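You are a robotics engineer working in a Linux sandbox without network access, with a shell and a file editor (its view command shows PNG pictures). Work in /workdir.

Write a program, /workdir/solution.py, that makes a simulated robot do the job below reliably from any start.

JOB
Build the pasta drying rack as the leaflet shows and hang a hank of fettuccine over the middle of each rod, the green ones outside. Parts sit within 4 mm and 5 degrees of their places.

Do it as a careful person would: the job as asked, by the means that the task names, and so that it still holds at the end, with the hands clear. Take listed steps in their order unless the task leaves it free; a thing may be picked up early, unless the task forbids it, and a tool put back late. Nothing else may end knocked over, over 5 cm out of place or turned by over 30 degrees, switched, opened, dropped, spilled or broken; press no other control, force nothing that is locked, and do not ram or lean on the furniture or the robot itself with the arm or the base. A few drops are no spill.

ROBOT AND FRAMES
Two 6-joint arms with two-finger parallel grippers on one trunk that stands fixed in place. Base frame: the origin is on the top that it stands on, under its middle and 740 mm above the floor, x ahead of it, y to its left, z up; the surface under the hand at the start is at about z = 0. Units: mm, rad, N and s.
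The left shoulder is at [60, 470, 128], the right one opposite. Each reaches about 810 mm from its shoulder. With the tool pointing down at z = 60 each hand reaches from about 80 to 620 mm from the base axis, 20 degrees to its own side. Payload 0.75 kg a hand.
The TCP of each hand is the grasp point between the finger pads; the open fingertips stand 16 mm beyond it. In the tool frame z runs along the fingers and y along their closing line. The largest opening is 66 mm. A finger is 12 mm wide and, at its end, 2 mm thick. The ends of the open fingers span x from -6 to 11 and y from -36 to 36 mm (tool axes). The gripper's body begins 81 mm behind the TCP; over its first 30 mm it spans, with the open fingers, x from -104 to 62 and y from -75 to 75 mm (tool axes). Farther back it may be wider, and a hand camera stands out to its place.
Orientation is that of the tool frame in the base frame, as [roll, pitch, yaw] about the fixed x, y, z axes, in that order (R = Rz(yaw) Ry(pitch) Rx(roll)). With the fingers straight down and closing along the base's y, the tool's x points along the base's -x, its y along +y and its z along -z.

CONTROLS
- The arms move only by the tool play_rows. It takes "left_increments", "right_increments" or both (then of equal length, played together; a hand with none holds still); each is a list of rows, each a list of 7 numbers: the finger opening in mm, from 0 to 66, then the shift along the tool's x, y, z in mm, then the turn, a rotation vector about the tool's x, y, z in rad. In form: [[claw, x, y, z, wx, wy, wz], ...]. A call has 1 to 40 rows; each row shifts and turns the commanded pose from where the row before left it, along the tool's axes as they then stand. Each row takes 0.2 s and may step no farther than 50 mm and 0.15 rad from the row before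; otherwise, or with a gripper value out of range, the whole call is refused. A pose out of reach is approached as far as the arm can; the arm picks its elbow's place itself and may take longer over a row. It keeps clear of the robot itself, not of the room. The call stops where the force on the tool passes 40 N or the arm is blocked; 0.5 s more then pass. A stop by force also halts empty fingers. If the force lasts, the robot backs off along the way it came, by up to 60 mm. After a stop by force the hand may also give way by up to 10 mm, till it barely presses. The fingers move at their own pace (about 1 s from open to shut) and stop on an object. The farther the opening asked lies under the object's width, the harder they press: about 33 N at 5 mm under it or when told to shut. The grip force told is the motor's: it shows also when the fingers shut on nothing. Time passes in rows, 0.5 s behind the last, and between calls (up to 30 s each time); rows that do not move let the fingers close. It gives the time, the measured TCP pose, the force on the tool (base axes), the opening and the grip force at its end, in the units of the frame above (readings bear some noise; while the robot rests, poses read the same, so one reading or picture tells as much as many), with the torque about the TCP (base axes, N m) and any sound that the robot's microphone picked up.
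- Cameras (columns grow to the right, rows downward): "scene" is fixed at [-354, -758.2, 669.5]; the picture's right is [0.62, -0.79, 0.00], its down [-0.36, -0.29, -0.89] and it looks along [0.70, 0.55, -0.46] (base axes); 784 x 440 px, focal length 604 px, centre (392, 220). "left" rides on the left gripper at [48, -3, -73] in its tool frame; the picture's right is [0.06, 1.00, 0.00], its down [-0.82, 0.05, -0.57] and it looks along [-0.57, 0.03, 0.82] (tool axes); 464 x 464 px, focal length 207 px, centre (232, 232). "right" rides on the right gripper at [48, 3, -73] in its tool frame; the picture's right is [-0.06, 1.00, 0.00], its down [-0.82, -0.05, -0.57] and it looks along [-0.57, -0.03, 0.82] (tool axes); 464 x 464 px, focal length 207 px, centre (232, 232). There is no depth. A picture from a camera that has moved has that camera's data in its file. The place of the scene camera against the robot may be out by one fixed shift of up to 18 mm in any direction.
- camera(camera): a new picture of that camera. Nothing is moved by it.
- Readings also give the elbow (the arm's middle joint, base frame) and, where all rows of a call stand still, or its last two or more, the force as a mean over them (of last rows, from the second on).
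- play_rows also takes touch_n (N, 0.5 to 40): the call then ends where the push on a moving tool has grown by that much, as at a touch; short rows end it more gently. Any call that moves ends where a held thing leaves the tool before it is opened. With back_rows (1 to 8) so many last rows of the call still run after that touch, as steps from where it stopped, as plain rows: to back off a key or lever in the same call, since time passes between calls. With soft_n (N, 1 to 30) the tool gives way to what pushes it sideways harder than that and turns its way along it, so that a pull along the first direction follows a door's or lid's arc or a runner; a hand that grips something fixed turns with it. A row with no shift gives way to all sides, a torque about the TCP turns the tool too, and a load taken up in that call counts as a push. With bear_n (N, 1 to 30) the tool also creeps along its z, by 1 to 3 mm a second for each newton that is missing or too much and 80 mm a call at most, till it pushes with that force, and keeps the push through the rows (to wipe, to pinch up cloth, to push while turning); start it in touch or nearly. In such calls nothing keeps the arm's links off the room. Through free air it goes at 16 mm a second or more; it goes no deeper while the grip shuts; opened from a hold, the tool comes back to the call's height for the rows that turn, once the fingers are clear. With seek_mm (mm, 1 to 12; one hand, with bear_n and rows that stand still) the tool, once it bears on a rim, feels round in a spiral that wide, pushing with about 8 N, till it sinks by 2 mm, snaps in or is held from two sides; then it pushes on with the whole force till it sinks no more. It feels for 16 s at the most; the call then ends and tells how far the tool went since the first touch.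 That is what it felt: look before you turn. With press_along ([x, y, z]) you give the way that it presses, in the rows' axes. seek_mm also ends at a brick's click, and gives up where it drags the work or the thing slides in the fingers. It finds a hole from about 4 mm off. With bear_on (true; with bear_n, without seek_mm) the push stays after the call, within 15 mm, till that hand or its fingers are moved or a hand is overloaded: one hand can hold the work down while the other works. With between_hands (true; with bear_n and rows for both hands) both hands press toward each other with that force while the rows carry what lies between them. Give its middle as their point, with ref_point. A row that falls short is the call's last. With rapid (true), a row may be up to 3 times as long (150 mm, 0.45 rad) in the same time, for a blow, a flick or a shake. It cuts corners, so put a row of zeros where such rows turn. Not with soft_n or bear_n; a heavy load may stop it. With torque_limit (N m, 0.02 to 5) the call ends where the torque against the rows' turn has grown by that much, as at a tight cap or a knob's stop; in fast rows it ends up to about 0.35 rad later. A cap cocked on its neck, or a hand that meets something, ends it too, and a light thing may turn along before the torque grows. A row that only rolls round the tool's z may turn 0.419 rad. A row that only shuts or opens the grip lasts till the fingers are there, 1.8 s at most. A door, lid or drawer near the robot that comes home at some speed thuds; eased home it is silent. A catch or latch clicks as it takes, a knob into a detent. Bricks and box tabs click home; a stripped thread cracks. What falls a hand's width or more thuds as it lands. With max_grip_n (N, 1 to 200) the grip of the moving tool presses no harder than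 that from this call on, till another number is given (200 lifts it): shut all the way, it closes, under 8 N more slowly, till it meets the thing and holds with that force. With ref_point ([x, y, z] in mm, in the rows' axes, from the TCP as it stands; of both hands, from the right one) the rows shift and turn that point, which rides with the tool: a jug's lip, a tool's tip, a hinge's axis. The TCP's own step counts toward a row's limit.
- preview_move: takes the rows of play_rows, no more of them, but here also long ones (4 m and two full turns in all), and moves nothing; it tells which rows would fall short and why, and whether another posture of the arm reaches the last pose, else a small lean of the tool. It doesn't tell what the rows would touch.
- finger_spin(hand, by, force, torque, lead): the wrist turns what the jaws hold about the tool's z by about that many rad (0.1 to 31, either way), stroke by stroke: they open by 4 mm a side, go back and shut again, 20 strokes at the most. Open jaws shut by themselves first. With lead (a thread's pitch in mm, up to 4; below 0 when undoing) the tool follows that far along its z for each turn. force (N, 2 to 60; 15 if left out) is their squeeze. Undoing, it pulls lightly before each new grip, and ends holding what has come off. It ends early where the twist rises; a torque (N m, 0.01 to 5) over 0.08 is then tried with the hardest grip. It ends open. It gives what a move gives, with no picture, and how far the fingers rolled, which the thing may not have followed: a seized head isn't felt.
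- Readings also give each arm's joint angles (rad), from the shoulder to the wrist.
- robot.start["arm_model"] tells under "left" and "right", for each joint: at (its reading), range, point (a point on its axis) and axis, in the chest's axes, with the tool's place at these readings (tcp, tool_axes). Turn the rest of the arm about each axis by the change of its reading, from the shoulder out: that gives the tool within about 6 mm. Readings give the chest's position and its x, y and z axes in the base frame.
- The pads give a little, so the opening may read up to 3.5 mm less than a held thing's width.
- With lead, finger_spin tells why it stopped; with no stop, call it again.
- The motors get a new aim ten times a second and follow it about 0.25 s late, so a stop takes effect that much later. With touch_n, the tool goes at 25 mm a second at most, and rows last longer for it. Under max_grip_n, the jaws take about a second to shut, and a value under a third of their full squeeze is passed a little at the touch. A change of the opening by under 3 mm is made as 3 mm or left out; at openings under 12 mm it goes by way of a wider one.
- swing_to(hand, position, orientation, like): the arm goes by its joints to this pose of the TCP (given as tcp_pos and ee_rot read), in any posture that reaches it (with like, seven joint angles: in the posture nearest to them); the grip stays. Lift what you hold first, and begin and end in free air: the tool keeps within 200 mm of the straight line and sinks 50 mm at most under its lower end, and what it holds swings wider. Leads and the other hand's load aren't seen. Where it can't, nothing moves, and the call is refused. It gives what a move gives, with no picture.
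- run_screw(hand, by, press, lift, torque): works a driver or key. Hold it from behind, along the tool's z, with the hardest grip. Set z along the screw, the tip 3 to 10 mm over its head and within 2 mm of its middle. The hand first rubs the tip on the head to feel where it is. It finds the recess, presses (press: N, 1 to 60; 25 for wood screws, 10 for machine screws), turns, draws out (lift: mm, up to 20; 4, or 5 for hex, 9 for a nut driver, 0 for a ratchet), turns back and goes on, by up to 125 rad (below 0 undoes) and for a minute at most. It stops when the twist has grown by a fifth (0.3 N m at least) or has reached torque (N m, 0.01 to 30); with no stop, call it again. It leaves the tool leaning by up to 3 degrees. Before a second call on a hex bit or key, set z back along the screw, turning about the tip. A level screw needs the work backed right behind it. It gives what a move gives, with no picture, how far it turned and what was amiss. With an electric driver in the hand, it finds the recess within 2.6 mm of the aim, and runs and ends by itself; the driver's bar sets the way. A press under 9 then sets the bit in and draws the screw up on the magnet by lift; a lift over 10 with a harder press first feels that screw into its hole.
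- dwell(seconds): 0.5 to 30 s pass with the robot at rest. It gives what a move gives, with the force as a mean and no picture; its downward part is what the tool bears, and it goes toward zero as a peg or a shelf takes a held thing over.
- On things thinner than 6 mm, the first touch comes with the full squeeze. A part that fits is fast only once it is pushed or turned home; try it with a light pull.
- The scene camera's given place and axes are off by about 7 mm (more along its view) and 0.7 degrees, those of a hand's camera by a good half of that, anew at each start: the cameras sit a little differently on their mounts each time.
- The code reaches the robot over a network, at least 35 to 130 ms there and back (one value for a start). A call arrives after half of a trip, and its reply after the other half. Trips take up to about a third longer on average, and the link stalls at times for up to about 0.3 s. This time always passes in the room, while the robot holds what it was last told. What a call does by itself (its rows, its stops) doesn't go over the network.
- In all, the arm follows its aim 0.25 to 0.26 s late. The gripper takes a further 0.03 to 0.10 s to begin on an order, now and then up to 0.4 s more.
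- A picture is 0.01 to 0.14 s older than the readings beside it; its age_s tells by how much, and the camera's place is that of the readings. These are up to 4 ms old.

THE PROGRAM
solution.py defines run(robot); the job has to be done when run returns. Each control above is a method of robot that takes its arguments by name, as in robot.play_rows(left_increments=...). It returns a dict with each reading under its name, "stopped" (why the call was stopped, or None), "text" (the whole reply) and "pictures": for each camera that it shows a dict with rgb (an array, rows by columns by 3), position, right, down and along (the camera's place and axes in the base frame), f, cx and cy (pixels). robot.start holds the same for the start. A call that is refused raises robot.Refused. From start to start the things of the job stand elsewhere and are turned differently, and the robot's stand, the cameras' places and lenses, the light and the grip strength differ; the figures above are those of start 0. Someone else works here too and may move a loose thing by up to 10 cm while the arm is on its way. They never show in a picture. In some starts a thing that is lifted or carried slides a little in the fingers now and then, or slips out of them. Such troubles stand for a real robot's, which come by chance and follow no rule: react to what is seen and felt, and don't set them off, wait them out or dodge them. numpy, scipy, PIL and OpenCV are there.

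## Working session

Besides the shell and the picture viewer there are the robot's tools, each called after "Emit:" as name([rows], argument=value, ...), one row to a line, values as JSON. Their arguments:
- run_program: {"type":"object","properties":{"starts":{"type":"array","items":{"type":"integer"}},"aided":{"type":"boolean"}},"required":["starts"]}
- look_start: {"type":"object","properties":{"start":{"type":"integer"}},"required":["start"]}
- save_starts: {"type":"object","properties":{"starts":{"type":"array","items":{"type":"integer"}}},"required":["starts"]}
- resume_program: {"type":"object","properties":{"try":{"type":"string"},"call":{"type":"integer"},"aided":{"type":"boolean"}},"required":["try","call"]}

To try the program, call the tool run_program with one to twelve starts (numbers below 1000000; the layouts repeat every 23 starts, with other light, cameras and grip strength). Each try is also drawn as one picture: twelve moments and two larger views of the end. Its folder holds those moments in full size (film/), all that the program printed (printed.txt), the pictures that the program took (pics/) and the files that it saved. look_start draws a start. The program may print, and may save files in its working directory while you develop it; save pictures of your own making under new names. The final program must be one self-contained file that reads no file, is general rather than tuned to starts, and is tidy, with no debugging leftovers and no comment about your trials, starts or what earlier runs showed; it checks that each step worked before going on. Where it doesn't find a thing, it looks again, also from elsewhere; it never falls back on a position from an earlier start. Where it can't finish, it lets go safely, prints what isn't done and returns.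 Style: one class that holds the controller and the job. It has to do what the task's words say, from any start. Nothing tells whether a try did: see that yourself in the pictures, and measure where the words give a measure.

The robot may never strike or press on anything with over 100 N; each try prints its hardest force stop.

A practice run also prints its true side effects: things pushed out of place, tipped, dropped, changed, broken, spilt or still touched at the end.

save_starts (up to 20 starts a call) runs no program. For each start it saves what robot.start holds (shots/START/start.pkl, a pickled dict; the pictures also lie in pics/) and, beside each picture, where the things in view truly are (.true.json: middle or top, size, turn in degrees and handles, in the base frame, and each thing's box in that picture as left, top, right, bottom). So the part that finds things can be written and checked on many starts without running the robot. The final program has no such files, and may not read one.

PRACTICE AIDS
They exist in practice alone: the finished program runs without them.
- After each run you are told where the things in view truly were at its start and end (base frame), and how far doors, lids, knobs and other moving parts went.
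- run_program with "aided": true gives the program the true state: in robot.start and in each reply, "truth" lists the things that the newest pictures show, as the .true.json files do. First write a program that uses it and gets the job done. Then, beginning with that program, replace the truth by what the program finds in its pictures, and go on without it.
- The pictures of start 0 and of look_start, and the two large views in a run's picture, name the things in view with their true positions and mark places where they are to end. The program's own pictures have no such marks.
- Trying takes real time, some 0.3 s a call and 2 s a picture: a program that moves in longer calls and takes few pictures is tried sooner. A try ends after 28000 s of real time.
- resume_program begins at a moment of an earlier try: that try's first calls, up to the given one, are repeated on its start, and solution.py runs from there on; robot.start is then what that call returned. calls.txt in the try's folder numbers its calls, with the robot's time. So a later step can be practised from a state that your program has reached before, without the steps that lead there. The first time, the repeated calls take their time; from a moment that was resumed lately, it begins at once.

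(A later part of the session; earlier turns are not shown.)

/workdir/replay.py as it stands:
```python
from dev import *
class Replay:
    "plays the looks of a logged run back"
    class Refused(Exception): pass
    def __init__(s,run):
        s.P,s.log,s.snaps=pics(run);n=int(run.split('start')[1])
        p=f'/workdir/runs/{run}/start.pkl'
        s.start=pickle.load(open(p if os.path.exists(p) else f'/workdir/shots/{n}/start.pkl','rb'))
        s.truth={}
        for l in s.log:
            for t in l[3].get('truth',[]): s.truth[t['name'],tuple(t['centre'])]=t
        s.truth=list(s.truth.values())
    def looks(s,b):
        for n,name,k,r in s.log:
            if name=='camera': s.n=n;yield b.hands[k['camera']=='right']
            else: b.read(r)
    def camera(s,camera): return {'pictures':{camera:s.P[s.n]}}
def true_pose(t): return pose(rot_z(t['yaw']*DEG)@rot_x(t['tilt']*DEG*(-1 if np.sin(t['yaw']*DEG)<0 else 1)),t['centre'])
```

```bash
cd /workdir && ls && wc -l src/*.py dev.py replay.py && cat src/a_geom.py src/b_arm.py
```

```text
__pycache__
build.sh
cal0.pkl
cal0.py
cal1.pkl
cal1.py
cal2.py
col.pkl
col.py
col2.py
dev.py
ed.py
exp_full021.py
exp_job.py
exp_post.py
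fing.pkl
fing.py
fr.py
fr2.py
kin.py
kin0.py
lay.py
mont.py
mv.py
mv2.py
mv3.py
pics
plan0.py
rack.py
reach.py
replay.py
runs
shape.py
shots
solution.py
src
start0
t.py
v
vis0.py
  232 src/a_geom.py
  186 src/b_arm.py
  159 src/c_vision.py
  198 src/c_xsearch.py
  386 src/d_core.py
   95 src/e_plan.py
  114 src/f_job.py
   79 dev.py
   18 replay.py
 1467 total
"""Builds the pasta drying rack and hangs the fettuccine on it.

The hand cameras do all the measuring: edge models of the parts are fitted to each
picture, and one Kalman filter holds the parts' poses together with the errors of the
arms and of the camera mounts. Units are mm and rad; poses are 4 x 4 matrices, and small
motions are twists (shift, turn).
"""
from types import SimpleNamespace as Record

import cv2
import numpy as np
from scipy.spatial.transform import Rotation

X, Y, Z = np.eye(3)
DEG = np.pi / 180
norm = np.linalg.norm


# ---------------------------------------------------------------- rigid motions

def rot_x(a):
    c, s = np.cos(a), np.sin(a)
    return np.array([[1, 0, 0], [0, c, -s], [0, s, c]])


def rot_y(a):
    c, s = np.cos(a), np.sin(a)
    return np.array([[c, 0, s], [0, 1, 0], [-s, 0, c]])


def rot_z(a):
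    c, s = np.cos(a), np.sin(a)
    return np.array([[c, -s, 0], [s, c, 0], [0, 0, 1]])


def pose(R=np.eye(3), p=(0, 0, 0)):
    T = np.eye(4)
    T[:3, :3], T[:3, 3] = R, p
    return T


def shift(p):
    return pose(p=p)


def inverse(T):
    return pose(T[:3, :3].T, -T[:3, :3].T @ T[:3, 3])


def apply(T, points):
    return points @ T[:3, :3].T + T[:3, 3]


def motion(twist):
    return pose(Rotation.from_rotvec(twist[3:]).as_matrix(), twist[:3])


def twist_between(A, B):
    D = inverse(A) @ B
    return np.r_[D[:3, 3], Rotation.from_matrix(D[:3, :3]).as_rotvec()]


def adjoint(T):
    R = T[:3, :3]
    return np.block([[R, np.cross(T[:3, 3], R.T).T], [np.zeros((3, 3)), R]])


def unit(v):
    return v / np.maximum(norm(v, axis=-1, keepdims=True), 1e-9)


def level_pose(p, along):
    """The pose at p whose x runs along the given way and whose y is level."""
    x = unit(along)
    y = unit(np.cross(Z, x))
    return pose(np.c_[x, y, np.cross(x, y)], p)


def tilt_of(T):
    return np.arccos(np.clip(T[2, 2], -1, 1))


def spread(T, level, height, tilt, yaw):
    """Covariance, in the axes of pose T, of deviations given in the base's axes."""
    R = np.kron(np.eye(2), T[:3, :3])
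    return R.T @ np.diag(np.square([level, level, height, tilt * DEG, tilt * DEG, yaw * DEG])) @ R


# ---------------------------------------------------------------- part models

def box(x, y, z):
    return np.sort(np.array([x, y, z], float), axis=1).T


def creases(boxes):
    """The edges of a union of axis-parallel boxes."""
    grid = [np.unique(boxes[:, :, a]) for a in range(3)]
    cells = np.stack(np.meshgrid(*[(g[1:] + g[:-1]) / 2 for g in grid], indexing="ij"), -1)[..., None, :]
    full = np.pad(((cells > boxes[:, 0]) & (cells < boxes[:, 1])).all(-1).any(-1), 1).astype(int)
    edges = []
    for a in range(3):
        b, c = (a + 1) % 3, (a + 2) % 3
        f = full.transpose(a, b, c)
        crease = (f[:, 1:, 1:] + f[:, 1:, :-1] + f[:, :-1, 1:] + f[:, :-1, :-1]) % 2
        change = np.diff(crease, axis=0)
        for j, k in zip(*np.nonzero(crease.any(0))):
            for ends in zip(np.flatnonzero(change[:, j, k] > 0), np.flatnonzero(change[:, j, k] < 0)):
                edge = np.zeros((2, 3))
                edge[:, a], edge[:, b], edge[:, c] = grid[a][list(ends)], grid[b][j], grid[c][k]
                edges.append(edge)
    return np.array(edges)


def prism(profile, x0, x1, caps=(-X, X), smooth=True):
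    """Edges of a (y, z) profile drawn out along x, as (ends, face normals, smooth)."""
    step = np.diff(profile, axis=0)
    normals = unit(np.c_[np.zeros(len(step)), step[:, 1], -step[:, 0]])
    edges = []
    for i, normal in enumerate(normals):
        if i or np.allclose(profile[0], profile[-1]):
            edges.append(([[x0, *profile[i]], [x1, *profile[i]]], [normals[i - 1], normal], smooth))
        for x, face in zip((x0, x1), caps):
            edges.append(([[x, *profile[i]], [x, *profile[i + 1]]], [normal, face], False))
    return edges


def circle(radius, start=0.0, end=360.0, sides=16):
    angles = np.linspace(start, end, sides + 1) * DEG
    return radius * np.c_[np.cos(angles), np.sin(angles)]


def model(boxes, edges=None, convex=True):
    """A shape: boxes that fill it, and the edges that a camera may see of it."""
    boxes = np.array(boxes)
    if edges is None:
        edges, convex = [(edge, [Z, -Z], False) for edge in creases(boxes)], False
    ends, normals, smooth = (np.array(column) for column in zip(*edges))
    return Record(boxes=boxes, ends=ends.astype(float), normals=normals, smooth=smooth, convex=convex,
                  radius=norm(np.abs(boxes).max((0, 1))), girth=np.median(np.ptp(boxes, axis=(0, 1))))


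POST_X = 95.0
NOTCH_Y = (-80.0, -30.0, 30.0, 80.0)


def base_model(hole=11.3):
    z, y = (-12, 12), (-hole, hole)
    boxes = [box((-POST_X + hole, POST_X - hole), (-75, 75), z), box((-125, 125), (-75, 75), (-12, -8))]
    for s in (1, -1):
        boxes += [box((-125, 125), (s * hole, s * 75), z), box((s * (POST_X + hole), s * 125), (-75, 75), z)]
    return model(boxes)


def square(half, z):
    """The rim of a square hole in a level face."""
    return [([(out + along) * half + Z * z, (out - along) * half + Z * z], [Z * np.sign(z)] * 2, False)
            for out, along in ((X, Y), (-X, Y), (Y, X), (-Y, X))]


def post_model(tenon=6.9, shoulder=69.0, half=10.95):
    return model([box((-half, half), (-half, half), (-97, shoulder)), box((-tenon, tenon), (-tenon, tenon), (60, 97))])


def bar_model(hole=7.35, notch=6.35, depth=11.9, lip=2.1, flare=2.0, inner=30.1, outer=80.3, side=11.9, low=-12.6, end=98.0):
    floor, top = 13 - depth, []
    boxes = [box((-side, side), (s * hole, s * end), (low, floor)) for s in (1, -1)]
    boxes += [box((s * hole, s * side), (-hole, hole), (low, 13)) for s in (1, -1)]
    for y in (outer, inner, -inner, -outer):
        wall = np.array([(notch + flare, 13), (notch, 13 - lip), (notch, floor)])
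        top += [*(wall + [y, 0]), *(wall[::-1] * [-1, 1] + [y, 0])]
    for s in (1, -1):
        for inset, z in ((notch, 13 - lip), (notch + flare, 13)):
            spans = (hole, inner - inset), (inner + inset, outer - inset), (outer + inset, end)
            boxes += [box((-side, side), (s * y0, s * y1), (floor, z)) for y0, y1 in spans]
    profile = np.array([(end, low), (end, 13), *top, (-end, 13), (-end, low), (end, low)])
    edges = prism(profile, -side, side, smooth=False) + square(hole, 13) + square(hole, low)
    return model(boxes, edges, convex=False)


def rod_model(shaft=6.0, neck=111.0, knob=9.0, end=118.8):
    edges = prism(circle(shaft, sides=32), -neck, neck, caps=())
    boxes = [box((-neck, neck), (-6, 6), (-6, 6))]
    for s in (1, -1):
        edges += prism(circle(knob, sides=12), s * neck, s * end, caps=(0 * X, s * X))
        boxes.append(box((s * neck, s * 121), (-9, 9), (-9, 9)))
    return model(boxes, edges)


def hank_model(bend=9.1, half=24.7):
    leg = np.array([(13.0, -49), (9.6, 17)])
    profile = np.vstack([leg, circle(bend, 4, 176, 6) + [0, 55 - bend], leg[::-1] * [-1, 1]])
    boxes = [box((-25, 25), (-w, w), z) for w, z in ((10, (10, 55)), (12, (-25, 10)), (14, (-55, -25)))]
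    return model(boxes, prism(profile, -half, half))


def tray_model(length, width, top, fittings, rim=9.0, foot=2.5, corner=16.0):
    """A tray is fitted by its outline alone: the rim's far sides and the foot's near ones."""
    x, y = length / 2, width / 2
    edges = []
    for out, along, reach, span in ((X, Y, x, y), (-X, Y, x, y), (Y, X, y, x), (-Y, X, y, x)):
        side = np.outer((-1, 1), along * (span - corner))
        face = unit(out * rim - Z * foot)
        edges.append((side + out * reach + Z * (rim - top / 2), [face, Z], True))
        edges.append((side + out * (reach - foot) - Z * top / 2, [face, -Z], True))
    boxes = [box((-x, x), (-y, y), (0, 4))] + fittings
    for s in (1, -1):
        boxes += [box((s * (x - 6), s * x), (-y, y), (0, rim)), box((-x, x), (s * (y - 6), s * y), (0, rim))]
    return model(np.array(boxes) - Z * top / 2, edges)


ROD_TRAY_FITTINGS = ([box((x - 5, x + 5), (-115, 54), (4, 16)) for x in (-95, 95)]
                     + [box((x - 17, x + 17), (75, 109), (4, 22)) for x in (-20, 75)])
PASTA_TRAY_FITTINGS = [box((42, 78), (y - 9, y + 9), (4, 24)) for y in (-90, -30, 30, 90)]
MODELS = {"leaflet": model([box((-210, 210), (-0.5, 0.5), (-153, 153))]), "base": base_model(), "post": post_model(), "bar": bar_model(), "rod": rod_model(),
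          "yellow hank": hank_model(), "green hank": hank_model(),
          "rod tray": tray_model(270, 250, 22, ROD_TRAY_FITTINGS),
          "pasta tray": tray_model(250, 250, 24, PASTA_TRAY_FITTINGS)}


def hidden(boxes, eye, points):
    """Which of the points one of the boxes hides from the eye."""
    ray = points - eye
    ray = np.where(np.abs(ray) < 1e-9, 1e-9, ray)[:, None]
    t0, t1 = (boxes[:, 0] + 0.05 - eye) / ray, (boxes[:, 1] - 0.05 - eye) / ray
    enter, leave = np.minimum(t0, t1).max(-1), np.maximum(t0, t1).min(-1)
    return ((enter < leave) & (leave > 0) & (enter < 1)).any(1)


def distance(boxes, points):
    """Signed distance of each point from the nearest of the boxes."""
    d = np.maximum(boxes[:, 0] - points[:, None], points[:, None] - boxes[:, 1])
    return (norm(np.maximum(d, 0), axis=-1) + np.minimum(d.max(-1), 0)).min(1)


# ---------------------------------------------------------------- the arms

UPPER_ARM = np.array([59.55, 0, 300])
FOREARM, HAND = 300.0, 199.72
JOINT_AXES = (Z, Y, Y, Z, Y, Z)
JOINT_TURNS = (rot_z, rot_y, rot_y, rot_z, rot_y, rot_z)
JOINT_LOW = np.array([-1.29, -1.5, 0.45, -2.9, 0.3, -2.9])
JOINT_HIGH = np.array([1.29, 1.17, 2.85, 2.9, 2.0, 2.9])


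def chain(shoulder, q):
    """The tool's pose, the joints' axes and places, and the links' orientations."""
    R, p = np.eye(3), shoulder
    axes, places, links = [], [], []
    for turn, axis, angle, link in zip(JOINT_TURNS, JOINT_AXES, q, (0 * Z, UPPER_ARM, 0 * Z, FOREARM * Z, 0 * Z, HAND * Z)):
        axes.append(R @ axis)
        places.append(p)
        R = R @ turn(angle)
        p = p + R @ link
        links.append(R)
    return pose(R, p), np.array(axes), np.array(places), links


def forward(shoulder, q):
    return chain(shoulder, q)[0]


def joint_twists(shoulder, q):
    _, axes, places, _ = chain(shoulder, q)
    return np.vstack([np.cross(places, axes).T, axes.T])


def tool_twists(shoulder, q):
    return adjoint(inverse(forward(shoulder, q))) @ joint_twists(shoulder, q)


def gravity_torques(shoulder, q):
    """Roughly the torque (N m) that the arm's own weight puts on each joint."""
    T, axes, places, _ = chain(shoulder, q)
    weights = ((2, 8.0, (places[1] + places[2]) / 2), (4, 9.0, (places[2] + places[4]) / 2),
               (6, 8.0, (places[4] + T[:3, 3]) / 2))
    return sum((np.arange(6) < joints) * -force * np.cross(axes, at - places)[:, 2]
               for joints, force, at in weights) / 1000


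def solve(shoulder, T):
    """Joint angles (elbow up, wrist bent down) for a tool pose, or None if out of reach."""
    wrist = T[:3, 3] - HAND * T[:3, 2] - shoulder
    upper, lean = norm(UPPER_ARM), np.arctan2(UPPER_ARM[0], UPPER_ARM[2])
    cosine = (wrist @ wrist - upper ** 2 - FOREARM ** 2) / (2 * upper * FOREARM)
    if abs(cosine) > 1:
        return None
    bend, waist = np.arccos(cosine), np.arctan2(wrist[1], wrist[0])
    lift = (np.arctan2(norm(wrist[:2]), wrist[2]) - lean
            - np.arctan2(FOREARM * np.sin(bend), upper + FOREARM * cosine))
    W = (rot_z(waist) @ rot_y(lift + bend + lean)).T @ T[:3, :3]
    q = np.array([waist, lift, bend + lean, np.arctan2(W[1, 2], W[0, 2]),
                  np.arccos(np.clip(W[2, 2], -1, 1)), np.arctan2(W[2, 1], -W[2, 0])])
    return q if (q > JOINT_LOW).all() and (q < JOINT_HIGH).all() else None


def strain(q):
    """Zero in an easy posture; grows near full stretch, a straight wrist and the joints' ends."""
    room = np.minimum(q - JOINT_LOW, JOINT_HIGH - q) / [0.1, 0.2, 0.45, 0.5, 0.55, 0.4]
    return np.square(np.maximum(1 - room, 0)).sum()


def beads(a, b, radius, end_radius=None):
    """Balls (x, y, z, radius) strung from a to b."""
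    a, b = np.r_[a, radius], np.r_[b, end_radius or radius]
    return np.linspace(a, b, int(norm(b[:3] - a[:3]) / (0.55 * (a[3] + b[3]))) + 2)


def finger_balls():
    rows = []
    for z, x0, x1, gap, radius in ((14.7, -3.5, 5, 0, 1.3), (11, -4, 5, 0.4, 1.8), (6, -5, 5, 0.9, 2.7),
                                   (0, -6, 5, 1.5, 3.8), (-8, -7.5, 6, 2.3, 5.4), (-18, -9, 7.5, 3.3, 7.4),
                                   (-31, -11, 11, 4.6, 10), (-47, -15, 17, 6, 12), (-66, -10, 11, 7, 12)):
        rows.append(beads((x0, gap + radius, z), (x1, gap + radius, z), radius))
    return np.vstack(rows)


FINGER_BALLS = finger_balls()
BODY_BALLS = np.vstack([beads((x, -63, -90), (x, 63, -90), 13) for x in (-5, 8)]
                       + [beads((25, 0, -86), (51, 0, -83), 8, 13)]
                       + [beads((-40, y, -122), (-86, y, -120), 21) for y in (-8, 8)]
                       + [beads((0, y, -125), (0, y, -200), 30) for y in (-8, 8)])
TRUNK_BALLS = beads((0, 0, 10), (-25, 0, 170), 62, 45)


def gripper_balls(opening):
    finger = FINGER_BALLS + [0, opening / 2, 0, 0]
    return np.vstack([finger, finger * [1, -1, 1, 1], BODY_BALLS])


def moved(T, balls):
    return np.c_[apply(T, balls[:, :3]), balls[:, 3]]


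def link_balls(shoulder, q):
    _, _, places, links = chain(shoulder, q)
    knee = shoulder + links[1][:, 2] * UPPER_ARM[2]
    return np.vstack([beads(shoulder, knee, 38), beads(knee, places[2], 48), beads(places[2], places[4], 40)])


def foot_balls(shoulder):
    plate = [[*(shoulder[:2] + at), 0, 25] for at in circle(85.0, sides=20)]
    return np.vstack([beads(shoulder * [1, 1, 0.2], shoulder, 68, 60), plate])


def part_balls(shape):
    """Small balls along the edges of a shape's boxes, for the clearance of a carried part."""
    corners = [np.meshgrid(*[np.linspace(lo + 1, hi - 1, int((hi - lo) / 11) + 2) for lo, hi in b.T]) for b in shape.boxes]
    points = np.vstack([np.stack(c, -1).reshape(-1, 3) for c in corners])
    points = points[np.unique(np.rint(points / 7), axis=0, return_index=True)[1]]
    return np.c_[points, np.ones(len(points))]


def gap_between(balls, others):
    d = np.square(balls[:, :3]).sum(1)[:, None] + np.square(others[:, :3]).sum(1) - 2 * balls[:, :3] @ others[:, :3].T
    return (np.sqrt(np.maximum(d, 0)) - balls[:, 3:] - others[:, 3]).min()


def gap_to_solids(balls, solids, far=60.0):
    """The least gap between the balls and the (boxes, pose) solids, up to `far`."""
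    gap = far
    for boxes, T in solids:
        local = (balls[:, :3] - T[:3, 3]) @ T[:3, :3]
        outside = np.maximum(boxes[:, 0].min(0) - local, local - boxes[:, 1].max(0)).max(1) - balls[:, 3]
        near = outside < gap
        if near.any():
            gap = min(gap, (distance(boxes, local[near]) - balls[near, 3]).min())
    return gap


# ---------------------------------------------------------------- grasps

def grasp(point, turn, lean, flip, width, spare, cost, depth=8.0, roll=0.0, drop=0.0):
    """A grasp in the part's axes. The tool comes from above, turned about the part's z and
    leaning about its closing line; `point` lies `depth` beyond the TCP, between the fingertips."""
    R = rot_x(roll * DEG) @ rot_z(turn * DEG) @ rot_y((180 - lean) * DEG) @ rot_z(flip * np.pi)
    return Record(tool=pose(R, point) @ shift(-depth * Z), width=width, opening=min(width + spare, 66.0),
                  cost=cost, drop=drop)


def list_grasps(kind):
    ways = [(lean, flip) for lean in (0, 15, 30, 45, 60, 75, 90) for flip in (0, 1)]
    found = []
    if kind == "post":
        for lean, flip in ways:
            for z in {0: (55,), 15: (55,), 30: (45, 30), 45: (30, 5), 60: (20, -15), 75: (10, -20), 90: (10, -20)}[lean]:
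                found += [grasp(z * Z, turn, lean, flip, 22, 20, abs(lean - 45) / 60 + 0.3 * flip + z / 100, 7)
                          for turn in (0, 90, 180, 270)]
    elif kind == "bar":
        for lean, flip in ways[:10]:
            found += [grasp(3 * Z, turn, lean, flip, 24, 16, lean / 60 + 0.3 * flip) for turn in (90, 270)]
            found += [grasp(10 * Z, turn, lean, flip, 47, 7, 0.8 + lean / 60 + 0.3 * flip, 10) for turn in (0, 180)]
    elif kind == "rod":
        for lean, flip in ways[:10]:
            found += [grasp(0 * Z, turn, lean, flip, 12, 16, (lean + abs(roll)) / 60 + 0.3 * flip, 6, roll)
                      for turn in (0, 180) for roll in (-30, -15, 0, 15, 30)]
    else:
        for lean, flip in ways:
            found += [grasp(40 * Z, turn, lean, flip, 22, 14, abs(lean - 15) / 90 + 0.3 * flip) for turn in (0, 180)]
            found += [grasp(51 * Z, turn, lean, flip, 50, 16, 1.5 + lean / 90 + 0.3 * flip, 10, drop=12)
                      for turn in (90, 270)]
    return found


def twins(kind):
    """The turns that map a part onto itself."""
    turns = [rot_z(a * DEG) for a in ((0, 90, 180, 270) if kind == "post" else (0, 180))]
    if kind == "rod":
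        turns = [R @ rot_x(a * DEG) for R in turns for a in range(-60, 61, 15)]
    return [pose(R) for R in turns]


GRASPS = {kind: list_grasps(kind) for kind in ("post", "bar", "rod", "yellow hank", "green hank")}
BACK_OFF, LIFT = 50.0, 40.0
HANK_FIT = Record(tips=np.array([-55 * Z]), depth=108.0, rise=120.0, play=3.0, grip=5)
FITS = {"post": Record(tips=np.array([-97 * Z]), depth=20.0, rise=48.0, play=0.5, grip=200),
        "bar": Record(tips=np.array([-13 * Z]), depth=28.0, rise=52.0, play=0.8, grip=200),
        "rod": Record(tips=np.array([95 * X, -95 * X]), depth=12.0, rise=36.0, play=1.6, grip=200),
        "yellow hank": HANK_FIT, "green hank": HANK_FIT}
```

```bash
cd /workdir && cat src/c_vision.py
```

```text
# ---------------------------------------------------------------- pictures

FINGER_EDGES = np.array([[[-5.6, 0.6, 12], [-26.0, 6.3, -46]],
                         [[6.4, 2.4, 14], [14.1, 20.4, -26]],
                         [[5.0, 0.15, 16], [-2.0, 0.15, 16]]])
FINGER_HULLS = (np.array([[6.4, 0, 16], [-4.5, 0, 16], [6.4, 2.6, 16], [17, 28, -44], [26, 6, -44],
                          [-29, 6.8, -54], [-29, 29, -54], [26, 7, -60]]),
                np.array([[x, y, z] for x, z in ((25, -41), (30, -49), (22, -66), (-24, -58), (-20, -80))
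                          for y in (8.5, 29)]))


def camera_pose(picture):
    axes = Rotation.from_matrix(np.array([picture["right"], picture["down"], picture["along"]]).T)
    return pose(axes.as_matrix(), picture["position"])


def project(view, points):
    return points[..., :2] / np.maximum(points[..., 2:], 5) * view.f + view.centre


def make_view(picture):
    """A picture with what the edge search needs: edge strength by direction, at two scales."""
    image = cv2.GaussianBlur(picture["rgb"].astype(np.float32), (0, 0), 0.6)
    maps = []
    for blur, smear in ((0.9, 0.8), (1.2, 2.2)):
        level = np.log(cv2.GaussianBlur(image, (0, 0), blur) + 30)
        gx, gy = cv2.Sobel(level, -1, 1, 0, scale=1 / 8), cv2.Sobel(level, -1, 0, 1, scale=1 / 8)
        xx, xy, yy = (gx * gx).sum(2), (gx * gy).sum(2), (gy * gy).sum(2)
        layers = []
        for c, s in circle(1.0, 0, 180, 12)[:-1]:
            across = np.sqrt(np.maximum(c * c * xx + 2 * c * s * xy + s * s * yy, 0)).astype(np.float32)
            keen = (across ** 2 / (xx + yy + 1e-6)) ** 4
            layers.append(cv2.GaussianBlur(keen * across / (across + 0.025), (0, 0), smear))
        layers = np.array(layers)
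        maps.append(layers - 0.5 * np.array([cv2.GaussianBlur(m, (0, 0), 4 * smear) for m in layers]))
    height, width = image.shape[:2]
    return Record(image=image, maps=maps, f=picture["f"], size=np.array([width, height]),
                  centre=np.array([picture["cx"], picture["cy"]]) - 0.5,
                  depth=np.full((height, width), np.inf, np.float32))


def lookup(view, layer, pixels, *index):
    u = np.clip(np.rint(pixels), 0, view.size - 1).astype(int)
    return layer[(*index, u[..., 1], u[..., 0])]


def in_view(view, points):
    """Which points (camera axes) lie in the picture and are not behind the robot."""
    pixels = project(view, points)
    inside = (points[..., 2] > 25) & (pixels > 4).all(-1) & (pixels < view.size - 5).all(-1)
    return inside & (points[..., 2] < lookup(view, view.depth, pixels))


def edge_samples(view, shape, M, others=(), spacing=6.0):
    """Points on the visible edges of a shape at pose M in the camera, and their directions."""
    eye = inverse(M)[:3, 3]
    facing = (shape.normals * (eye - shape.ends[:, :1])).sum(-1) > 0
    ends = shape.ends[np.where(shape.smooth, facing[:, 0] != facing[:, 1], facing.any(1))]
    seen = apply(M, ends)
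    z = np.maximum(seen[..., 2], 25)
    length = norm(np.diff(seen[..., :2] / z[..., None], axis=1)[:, 0], axis=1) * view.f
    count = np.where(length > 2.5, np.clip(length / spacing, 1, 60), 0).astype(int)
    edge = np.repeat(np.arange(len(ends)), count)
    t = (np.arange(len(edge)) - np.repeat(np.cumsum(count) - count, count) + 0.5) / count[edge]
    t = t * z[edge, 0] / (t * z[edge, 0] + (1 - t) * z[edge, 1])
    along = ends[edge, 1] - ends[edge, 0]
    points = ends[edge, 0] + along * t[:, None]
    keep = in_view(view, apply(M, points))
    for boxes, pose_in_camera in list(others) + ([] if shape.convex else [(shape.boxes, M)]):
        back = inverse(pose_in_camera)
        keep[keep] = ~hidden(boxes, back[:3, 3], apply(back @ M, points[keep]))
    return points[keep], unit(along[keep]), edge[keep]


def pixel_frames(view, M, points, along):
    """Pixels of edge points, the edges' normals there, and how the pixels follow a twist."""
    seen = apply(M, points)
    pixels = project(view, seen)
    tangent = unit(project(view, apply(M, points + 0.3 * along)) - pixels)
    slope = np.concatenate([np.tile(np.eye(2), (len(seen), 1, 1)), -(seen[:, :2] / seen[:, 2:])[..., None]], 2)
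    slope = slope * (view.f / seen[:, 2])[:, None, None] @ M[:3, :3]
    jacobian = np.concatenate([slope, np.cross(points[:, None], slope)], 2)
    return pixels, np.c_[-tangent[:, 1], tangent[:, 0]], jacobian


def direction_bins(normals):
    return np.rint(np.arctan2(normals[..., 1], normals[..., 0]) / np.pi * 12).astype(int) % 12


def edge_peaks(view, pixels, normals, reach=4):
    """Offsets along the normals at which the colour changes fastest, and how clearly (0 to 1)."""
    offsets = np.arange(-reach - 1, reach + 1.1, 0.5)
    profile = 0
    for aside in range(-2, 3):
        at = (pixels + aside * normals[:, ::-1] * [1, -1])[:, None] + normals[:, None] * offsets[:, None]
        at = at.astype(np.float32)
        profile = profile + cv2.remap(view.image, at[..., 0], at[..., 1], cv2.INTER_LINEAR,
                                      borderMode=cv2.BORDER_REPLICATE) / 5
    slope = norm(profile[:, 2:] - profile[:, :-2], axis=2)
    before, top, after = slope[:, :-2], slope[:, 1:-1], slope[:, 2:]
    clear = np.clip((top - 2.5) / 7, 0, 1) * (top > before) * (top >= after)
    clear *= np.minimum(1, 4 * top / (top.max(1, keepdims=True) + 1e-6))
    fine = 0.25 * (before - after) / np.minimum(before - 2 * top + after, -1e-6)
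    return offsets[2:-2] + np.clip(fine, -0.25, 0.25), clear


def rough_fit(view, shape, M, covariance, others):
    """The twist, among those that the covariance allows, that lays the most edges on edges."""
    values, vectors = np.linalg.eigh(covariance)
    root = vectors * np.sqrt(np.maximum(values, 0))
    points, along, edge = edge_samples(view, shape, M, others, 9.0)
    if len(points) < 6:
        return np.zeros(6)
    pixels, normals, jacobian = pixel_frames(view, M, points, along)
    jacobian = jacobian @ root
    doubt = np.sqrt(np.square(np.einsum("ni,nij->nj", normals, jacobian)).sum(1).mean())
    if doubt < 0.8:
        return np.zeros(6)
    bins = direction_bins(normals)
    weight = np.bincount(edge)[edge] ** -0.3
    weight /= weight.sum()
    random = np.random.default_rng(0)
    tries = np.vstack([np.zeros(6), random.normal(size=(int(np.clip(500 * doubt, 500, 5000)), 6)) * 1.2])
    for stage in range(7):
        layer = view.maps[int(doubt * 0.6 ** stage > 2)]
        score = lookup(view, layer, pixels + np.einsum("nij,kj->kni", jacobian, tries), bins) @ weight
        best = tries[np.argsort(0.004 * np.square(tries).sum(1) - score)[:20]]
        tries = np.vstack([best, np.repeat(best, 25, 0) + random.normal(size=(500, 6)) * 0.45 * 0.65 ** stage])
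    return root @ best[0]


def fit_edges(view, shape, M, covariance, others=()):
    """Fits a shape to a picture, starting from pose M (camera axes) with that covariance.

    Gives the twist found, the picture's evidence about it in information form, and the
    share of the shape's visible edges that the picture bears out.
    """
    twist = rough_fit(view, shape, M, covariance, others)
    for widths in ((2.0, 1.5), (1.2, 0.9), (0.8, 0.7, 0.7)):
        now = M @ motion(twist)
        points, along, edge = edge_samples(view, shape, now, others)
        if len(points) < 6:
            return None
        pixels, normals, jacobian = pixel_frames(view, now, points, along)
        rows = np.einsum("ni,nij->nj", normals, jacobian)
        offsets, clear = edge_peaks(view, pixels, normals)
        offsets = offsets + (rows @ twist)[:, None]
        count = np.bincount(edge)[edge]
        for width in widths:
            likely = clear * np.exp(-0.5 * np.square((offsets - (rows @ twist)[:, None]) / width))
            total = likely.sum(1) + 1e-9
            weighted = rows.T * (total / (total + 0.25) / (0.1 + 0.03 * count))
            information, evidence = weighted @ rows, weighted @ ((likely * offsets).sum(1) / total)
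            twist = covariance @ np.linalg.solve(np.eye(6) + information @ covariance, evidence)
    agree = np.minimum(1, 1.5 * likely.max(1))
    return Record(twist=twist, information=information, evidence=evidence, count=len(points),
                  quality=np.average(agree, weights=count ** -0.3), points=points, agree=agree)
```

```bash
cd /workdir && cat src/c_xsearch.py
```

```text
# ---------------------------------------------------------------- searching

# Each colour as a line in the plane of (log red/green, log green/blue), along which light moves it.
TINTS = {"wood": [(0.07, 0.36), (0.33, 0.53), (0.55, 1.0)], "red": [(0.24, 0.17), (0.56, 0.55)],
         "yellow": [(0.02, 0.45), (0.18, 0.68), (0.42, 1.15)], "leaf": [(-0.15, 0.65), (0.02, 0.92)],
         "green": [(-0.2, 0.45), (-0.04, 0.15)], "blue": [(-0.3, -0.27), (-0.03, -0.04)],
         "white": [(0.02, 0.04), (0.12, 0.22)]}


def outline(tint, half, rests, flips=(np.eye(3),), middle=0.0):
    """What the search knows of a thing: its colour, the cuboid round it, the (turn, height) in
    which it can rest, and the turns that map the cuboid, but not the thing, onto itself."""
    half = np.array(half, float)
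    points, along, faces = [], [], []
    for a, b, c in ((0, 1, 2), (1, 2, 0), (2, 0, 1)):
        count = int(np.clip(half[a] / 12, 1, 7))
        for t in (np.arange(count) + 0.5) / count * 2 - 1:
            for u, v in ((1, 1), (1, -1), (-1, 1), (-1, -1)):
                axis = np.eye(3)
                points.append((t * axis[a] + u * axis[b] + v * axis[c]) * half)
                along.append(axis[a])
                faces.append([u * axis[b], v * axis[c]])
    inner = np.stack(np.meshgrid(*[np.linspace(-0.8, 0.8, int(np.clip(h / 20, 2, 5))) * h if h > 20 else [0]
                                   for h in half]), -1).reshape(-1, 3)
    return Record(tint=tint, half=half, rests=rests, flips=flips, points=np.array(points) + middle * Z,
                  along=np.array(along), faces=np.array(faces), inner=inner + middle * Z)


LEVEL = np.eye(3)
HANK_RESTS = [(LEVEL, 55), (rot_x(np.pi / 2), 12), (rot_y(np.pi / 2), 25)]
OUTLINES = {
    "base": outline("pale", (125, 75, 12), [(LEVEL, 12)]),
    "rod tray": outline("green", (134, 124, 4.5), [(LEVEL, 11)], middle=-6.5),
    "pasta tray": outline("blue", (124, 124, 4.5), [(LEVEL, 12)], middle=-7.5),
    "leaflet": outline("white", (210, 0.5, 153), [(rot_x(-30 * DEG), 133)]),
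    "post": outline("wood", (11, 11, 95), [(LEVEL, 97), (rot_x(np.pi / 2), 11)], (LEVEL, rot_x(np.pi))),
    "bar": outline("red", (12, 98, 13), [(LEVEL, 13)], [rot_y(a * np.pi / 2) for a in range(4)]),
    "rod": outline("pale", (121, 5, 5), [(LEVEL, 9)]),
    "yellow hank": outline("yellow", (25, 10, 53), HANK_RESTS, (LEVEL, rot_x(np.pi))),
    "green hank": outline("leaf", (25, 10, 53), HANK_RESTS, (LEVEL, rot_x(np.pi)))}


def tint_map(view, tint):
    """How well each pixel has the tint; "pale" is wood that is brighter than the table."""
    grid = np.stack(np.meshgrid(*[np.arange(-0.6, 1.6, 0.02)] * 2, indexing="ij"), -1)
    near = {name: np.exp(-norm(grid[:, :, None] - np.vstack([np.linspace(a, b, 12) for a, b in zip(line, line[1:])]),
                               axis=-1).min(-1) / 0.025) for name, line in TINTS.items()}
    table = near["wood" if tint == "pale" else tint] / (sum(near.values()) + np.exp(-8))
    level = np.log(cv2.GaussianBlur(view.image, (0, 0), 0.8) + 8)
    cell = np.clip(np.rint((0.6 - np.diff(level, axis=2)) / 0.02), 0, len(grid) - 1).astype(int)
    found = table[cell[..., 0], cell[..., 1]] * (view.depth > 0)
    if tint in ("pale", "white"):
        light = level[..., 1]
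        found *= np.clip((light - np.median(light[view.depth > 0]) - 0.05) / (0.5 if tint == "pale" else 0.2), 0, 1)
    return found.astype(np.float32)


def unexplained(view, solids):
    """Zero on the narrow boxes of the (boxes, pose) solids, and along the edges of the broad ones."""
    mask = np.ones(view.depth.shape, np.float32)
    for boxes, T in solids:
        for lo, hi in boxes:
            corners = apply(inverse(view.camera) @ T, np.stack(np.meshgrid(*zip(lo, hi)), -1).reshape(-1, 3))
            if corners[:, 2].min() > 5:
                hull = cv2.convexHull(np.rint(project(view, corners)).astype(np.int32))
                cv2.polylines(mask, [hull], True, 0, 3)
                if np.median(hi - lo) < 55:
                    cv2.fillConvexPoly(mask, hull, 0)
    return mask


def clues(view, kind, solids):
    """The maps by which the search scores a view: the tint, its slopes and the edges."""
    mask, tint = unexplained(view, solids), tint_map(view, OUTLINES[kind].tint)
    rim = cv2.erode(mask * (view.depth > 0), np.ones((3, 3)))
    slopes = [cv2.Sobel(tint, -1, *order, scale=2.5 / 8) * rim for order in ((1, 0), (0, 1))]
    edges = np.clip(view.maps[0] - 0.17, 0, 0.2) * 2.5 * rim
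    scales = [Record(slopes=np.array([cv2.GaussianBlur(m, (0, 0), blur) * blur for m in slopes]),
                     edges=np.array([cv2.GaussianBlur(m, (0, 0), 0.8 * blur) * blur for m in edges]))
              for blur in (4.0, 1.5)]
    return Record(view=view, tint=cv2.GaussianBlur(tint * mask, (0, 0), 1.5), scales=scales, back=inverse(view.camera))


def tint_score(kind, sights, poses):
    """How much of a thing's inside has its tint, for each of many poses."""
    total, count = 0, 0.35 * len(OUTLINES[kind].inner)
    for sight in sights:
        M = (sight.back @ poses).astype(np.float32)
        points = OUTLINES[kind].inner.astype(np.float32) @ M[:, :3, :3].transpose(0, 2, 1) + M[:, None, :3, 3]
        seen = in_view(sight.view, points)
        total = total + (seen * lookup(sight.view, sight.tint, project(sight.view, points))).sum(1)
        count = count + seen.sum(1)
    return total / count


def outline_score(kind, sights, poses, scale):
    """How well a thing's outline lies on edges that have its tint inside, for each of many poses."""
    form = OUTLINES[kind]
    total, count = 0, 0.25 * len(form.points)
    for sight in sights:
        view, maps, M = sight.view, sight.scales[scale], sight.back @ poses
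        R, p = M[:, :3, :3].transpose(0, 2, 1), M[:, None, :3, 3]
        eye = -(p @ M[:, :3, :3])[:, 0]
        facing = np.einsum("nfi,ki->knf", form.faces, eye) > np.einsum("nfi,ni->nf", form.faces, form.points)
        k, n = np.nonzero(facing[..., 0] != facing[..., 1])
        points, along = (form.points @ R + p)[k, n], (form.along @ R)[k, n]
        seen = in_view(view, points)
        k, points, along = k[seen], points[seen], along[seen]
        pixels = project(view, points)
        normals = unit(project(view, points + along) - pixels)[:, ::-1] * [-1, 1]
        normals *= np.sign((normals * (project(view, p[k, 0]) - pixels)).sum(1))[:, None]
        inward = (lookup(view, maps.slopes, pixels, slice(None)).T * normals).sum(1)
        evidence = 2 * lookup(view, maps.edges, pixels, direction_bins(normals)) + inward
        total = total + np.bincount(k, evidence, len(M))
        count = count + np.bincount(k, minlength=len(M))
    return total / count + 0.4 * tint_score(kind, sights, poses)


def motions(twists):
    T = np.tile(np.eye(4), (len(twists), 1, 1))
    T[:, :3, :3], T[:, :3, 3] = Rotation.from_rotvec(twists[:, 3:]).as_matrix(), twists[:, :3]
    return T


def resting_poses(kind, rest, middle, reach, aslant, random, count=40000):
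    """Random poses within `reach` of a place, lying flat or aslant on other things."""
    turn, height = rest
    slant = random.random(count) * aslant
    tilt = random.normal(size=(count, 3)) * [1, 1, 0] * (slant * 20 / OUTLINES[kind].half.max())[:, None]
    lift = 40 * slant * random.random(count) + 4 * random.random(count) * (MODELS[kind].girth < 100)
    at = np.c_[middle[:2] + random.uniform(-1, 1, (count, 2)) * reach, height + lift]
    yaw = np.outer(random.uniform(-np.pi, np.pi, count), Z)
    return motions(np.c_[at, tilt]) @ motions(np.c_[0 * at, yaw]) @ pose(turn)


def climb(kind, sights, poses, level, random):
    """Climbs from the most promising of the poses, if `level` only by sliding and turning on
    the table; gives the best few that differ."""
    def best(scores, count):
        return np.argsort(-scores)[:count]

    half = OUTLINES[kind].half
    steps = np.r_[3 + 0.06 * half, np.minimum(6 / np.maximum(np.roll(half, 1), np.roll(half, 2)), 0.25)]
    poses = poses[best(tint_score(kind, sights, poses) + 0.2 * random.random(len(poses)), 10000)]
    scores = outline_score(kind, sights, poses, 0)
    for stage in range(14):
        poses = poses[best(scores, int(300 * 0.7 ** stage) + 25)]
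        size = (len(poses), 16, 6)
        twists = random.normal(size=size) * steps * 0.85 ** stage * (random.random(size) < 0.6)
        twists[:, 0] = 0
        if level:
            up = poses[:, None, 2, :3]
            twists[..., :3] -= up * (twists[..., :3] * up).sum(-1, keepdims=True)
            twists[..., 3:] = up * (twists[..., 3:] * up).sum(-1, keepdims=True)
        tries = poses[:, None] @ motions(twists.reshape(-1, 6)).reshape(-1, 16, 4, 4)
        scores = outline_score(kind, sights, tries.reshape(-1, 4, 4), int(stage > 6)).reshape(-1, 16)
        poses, scores = tries[np.arange(len(tries)), scores.argmax(1)], scores.max(1)
    found = []
    for T in poses[best(scores, len(scores))]:
        if all(norm(T[:3, 3] - U[:3, 3]) > 8 or abs(T[:3, half.argmax()] @ U[:3, half.argmax()]) < 0.98 for U in found):
            found.append(T)
    return found[:3]


def refine(kind, sights, T, solids):
    """Fits a thing's model to all the views at once, and tells how well they bear it out."""
    floor = np.diag(np.repeat([0.7, 0.01], 3) ** 2)
    for level in (3.0, 1.5, 0.6):
        doubt = np.diag(np.repeat([level, level / 70], 3) ** 2)
        fits = [fit for s in sights if (fit := fit_edges(s.view, MODELS[kind], s.back @ T, doubt,
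                                                        [(boxes, s.back @ U) for boxes, U in solids]))]
        information, evidence = np.linalg.inv(4 * doubt), np.zeros(6)
        for fit in fits:
            damping = np.linalg.inv(np.eye(6) + fit.information @ floor)
            information, evidence = information + damping @ fit.information, evidence + damping @ fit.evidence
        T = T @ motion(np.linalg.solve(information, evidence))
    quality = sum(fit.quality * fit.count for fit in fits) / (sum(fit.count for fit in fits) + 8)
    return Record(pose=T, quality=quality, support=sum((fit.agree - 0.55).sum() for fit in fits),
                  merit=quality + 0.4 * min(outline_score(kind, sights, T[None], 1)[0], 1))


def search(kind, views, solids, last, reach, random):
    """The best pose for a thing within `reach` of its last one, among the known solids."""
    form, sights = OUTLINES[kind], [clues(view, kind, solids) for view in views]
    starts = [last]
    for rest in form.rests:
        for aslant in (False, True) if rest[1] < 30 and MODELS[kind].girth < 100 else (False,):
            starts += climb(kind, sights, resting_poses(kind, rest, last[:3, 3], reach, aslant, random), not aslant, random)

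    def verify(T):
        return max((refine(kind, sights, T @ pose(R), solids) for R in form.flips),
                   key=lambda fit: fit.support * (1 + 0.2 * fit.pose[2, 2]))

    best = max(map(verify, starts), key=lambda fit: fit.merit)
    slid = best.pose @ motions(np.outer(np.arange(-90, 91, 1.5), np.eye(6)[form.half.argmax()]))
    return max(best, verify(slid[outline_score(kind, sights, slid, 1).argmax()]), key=lambda fit: fit.merit)
```

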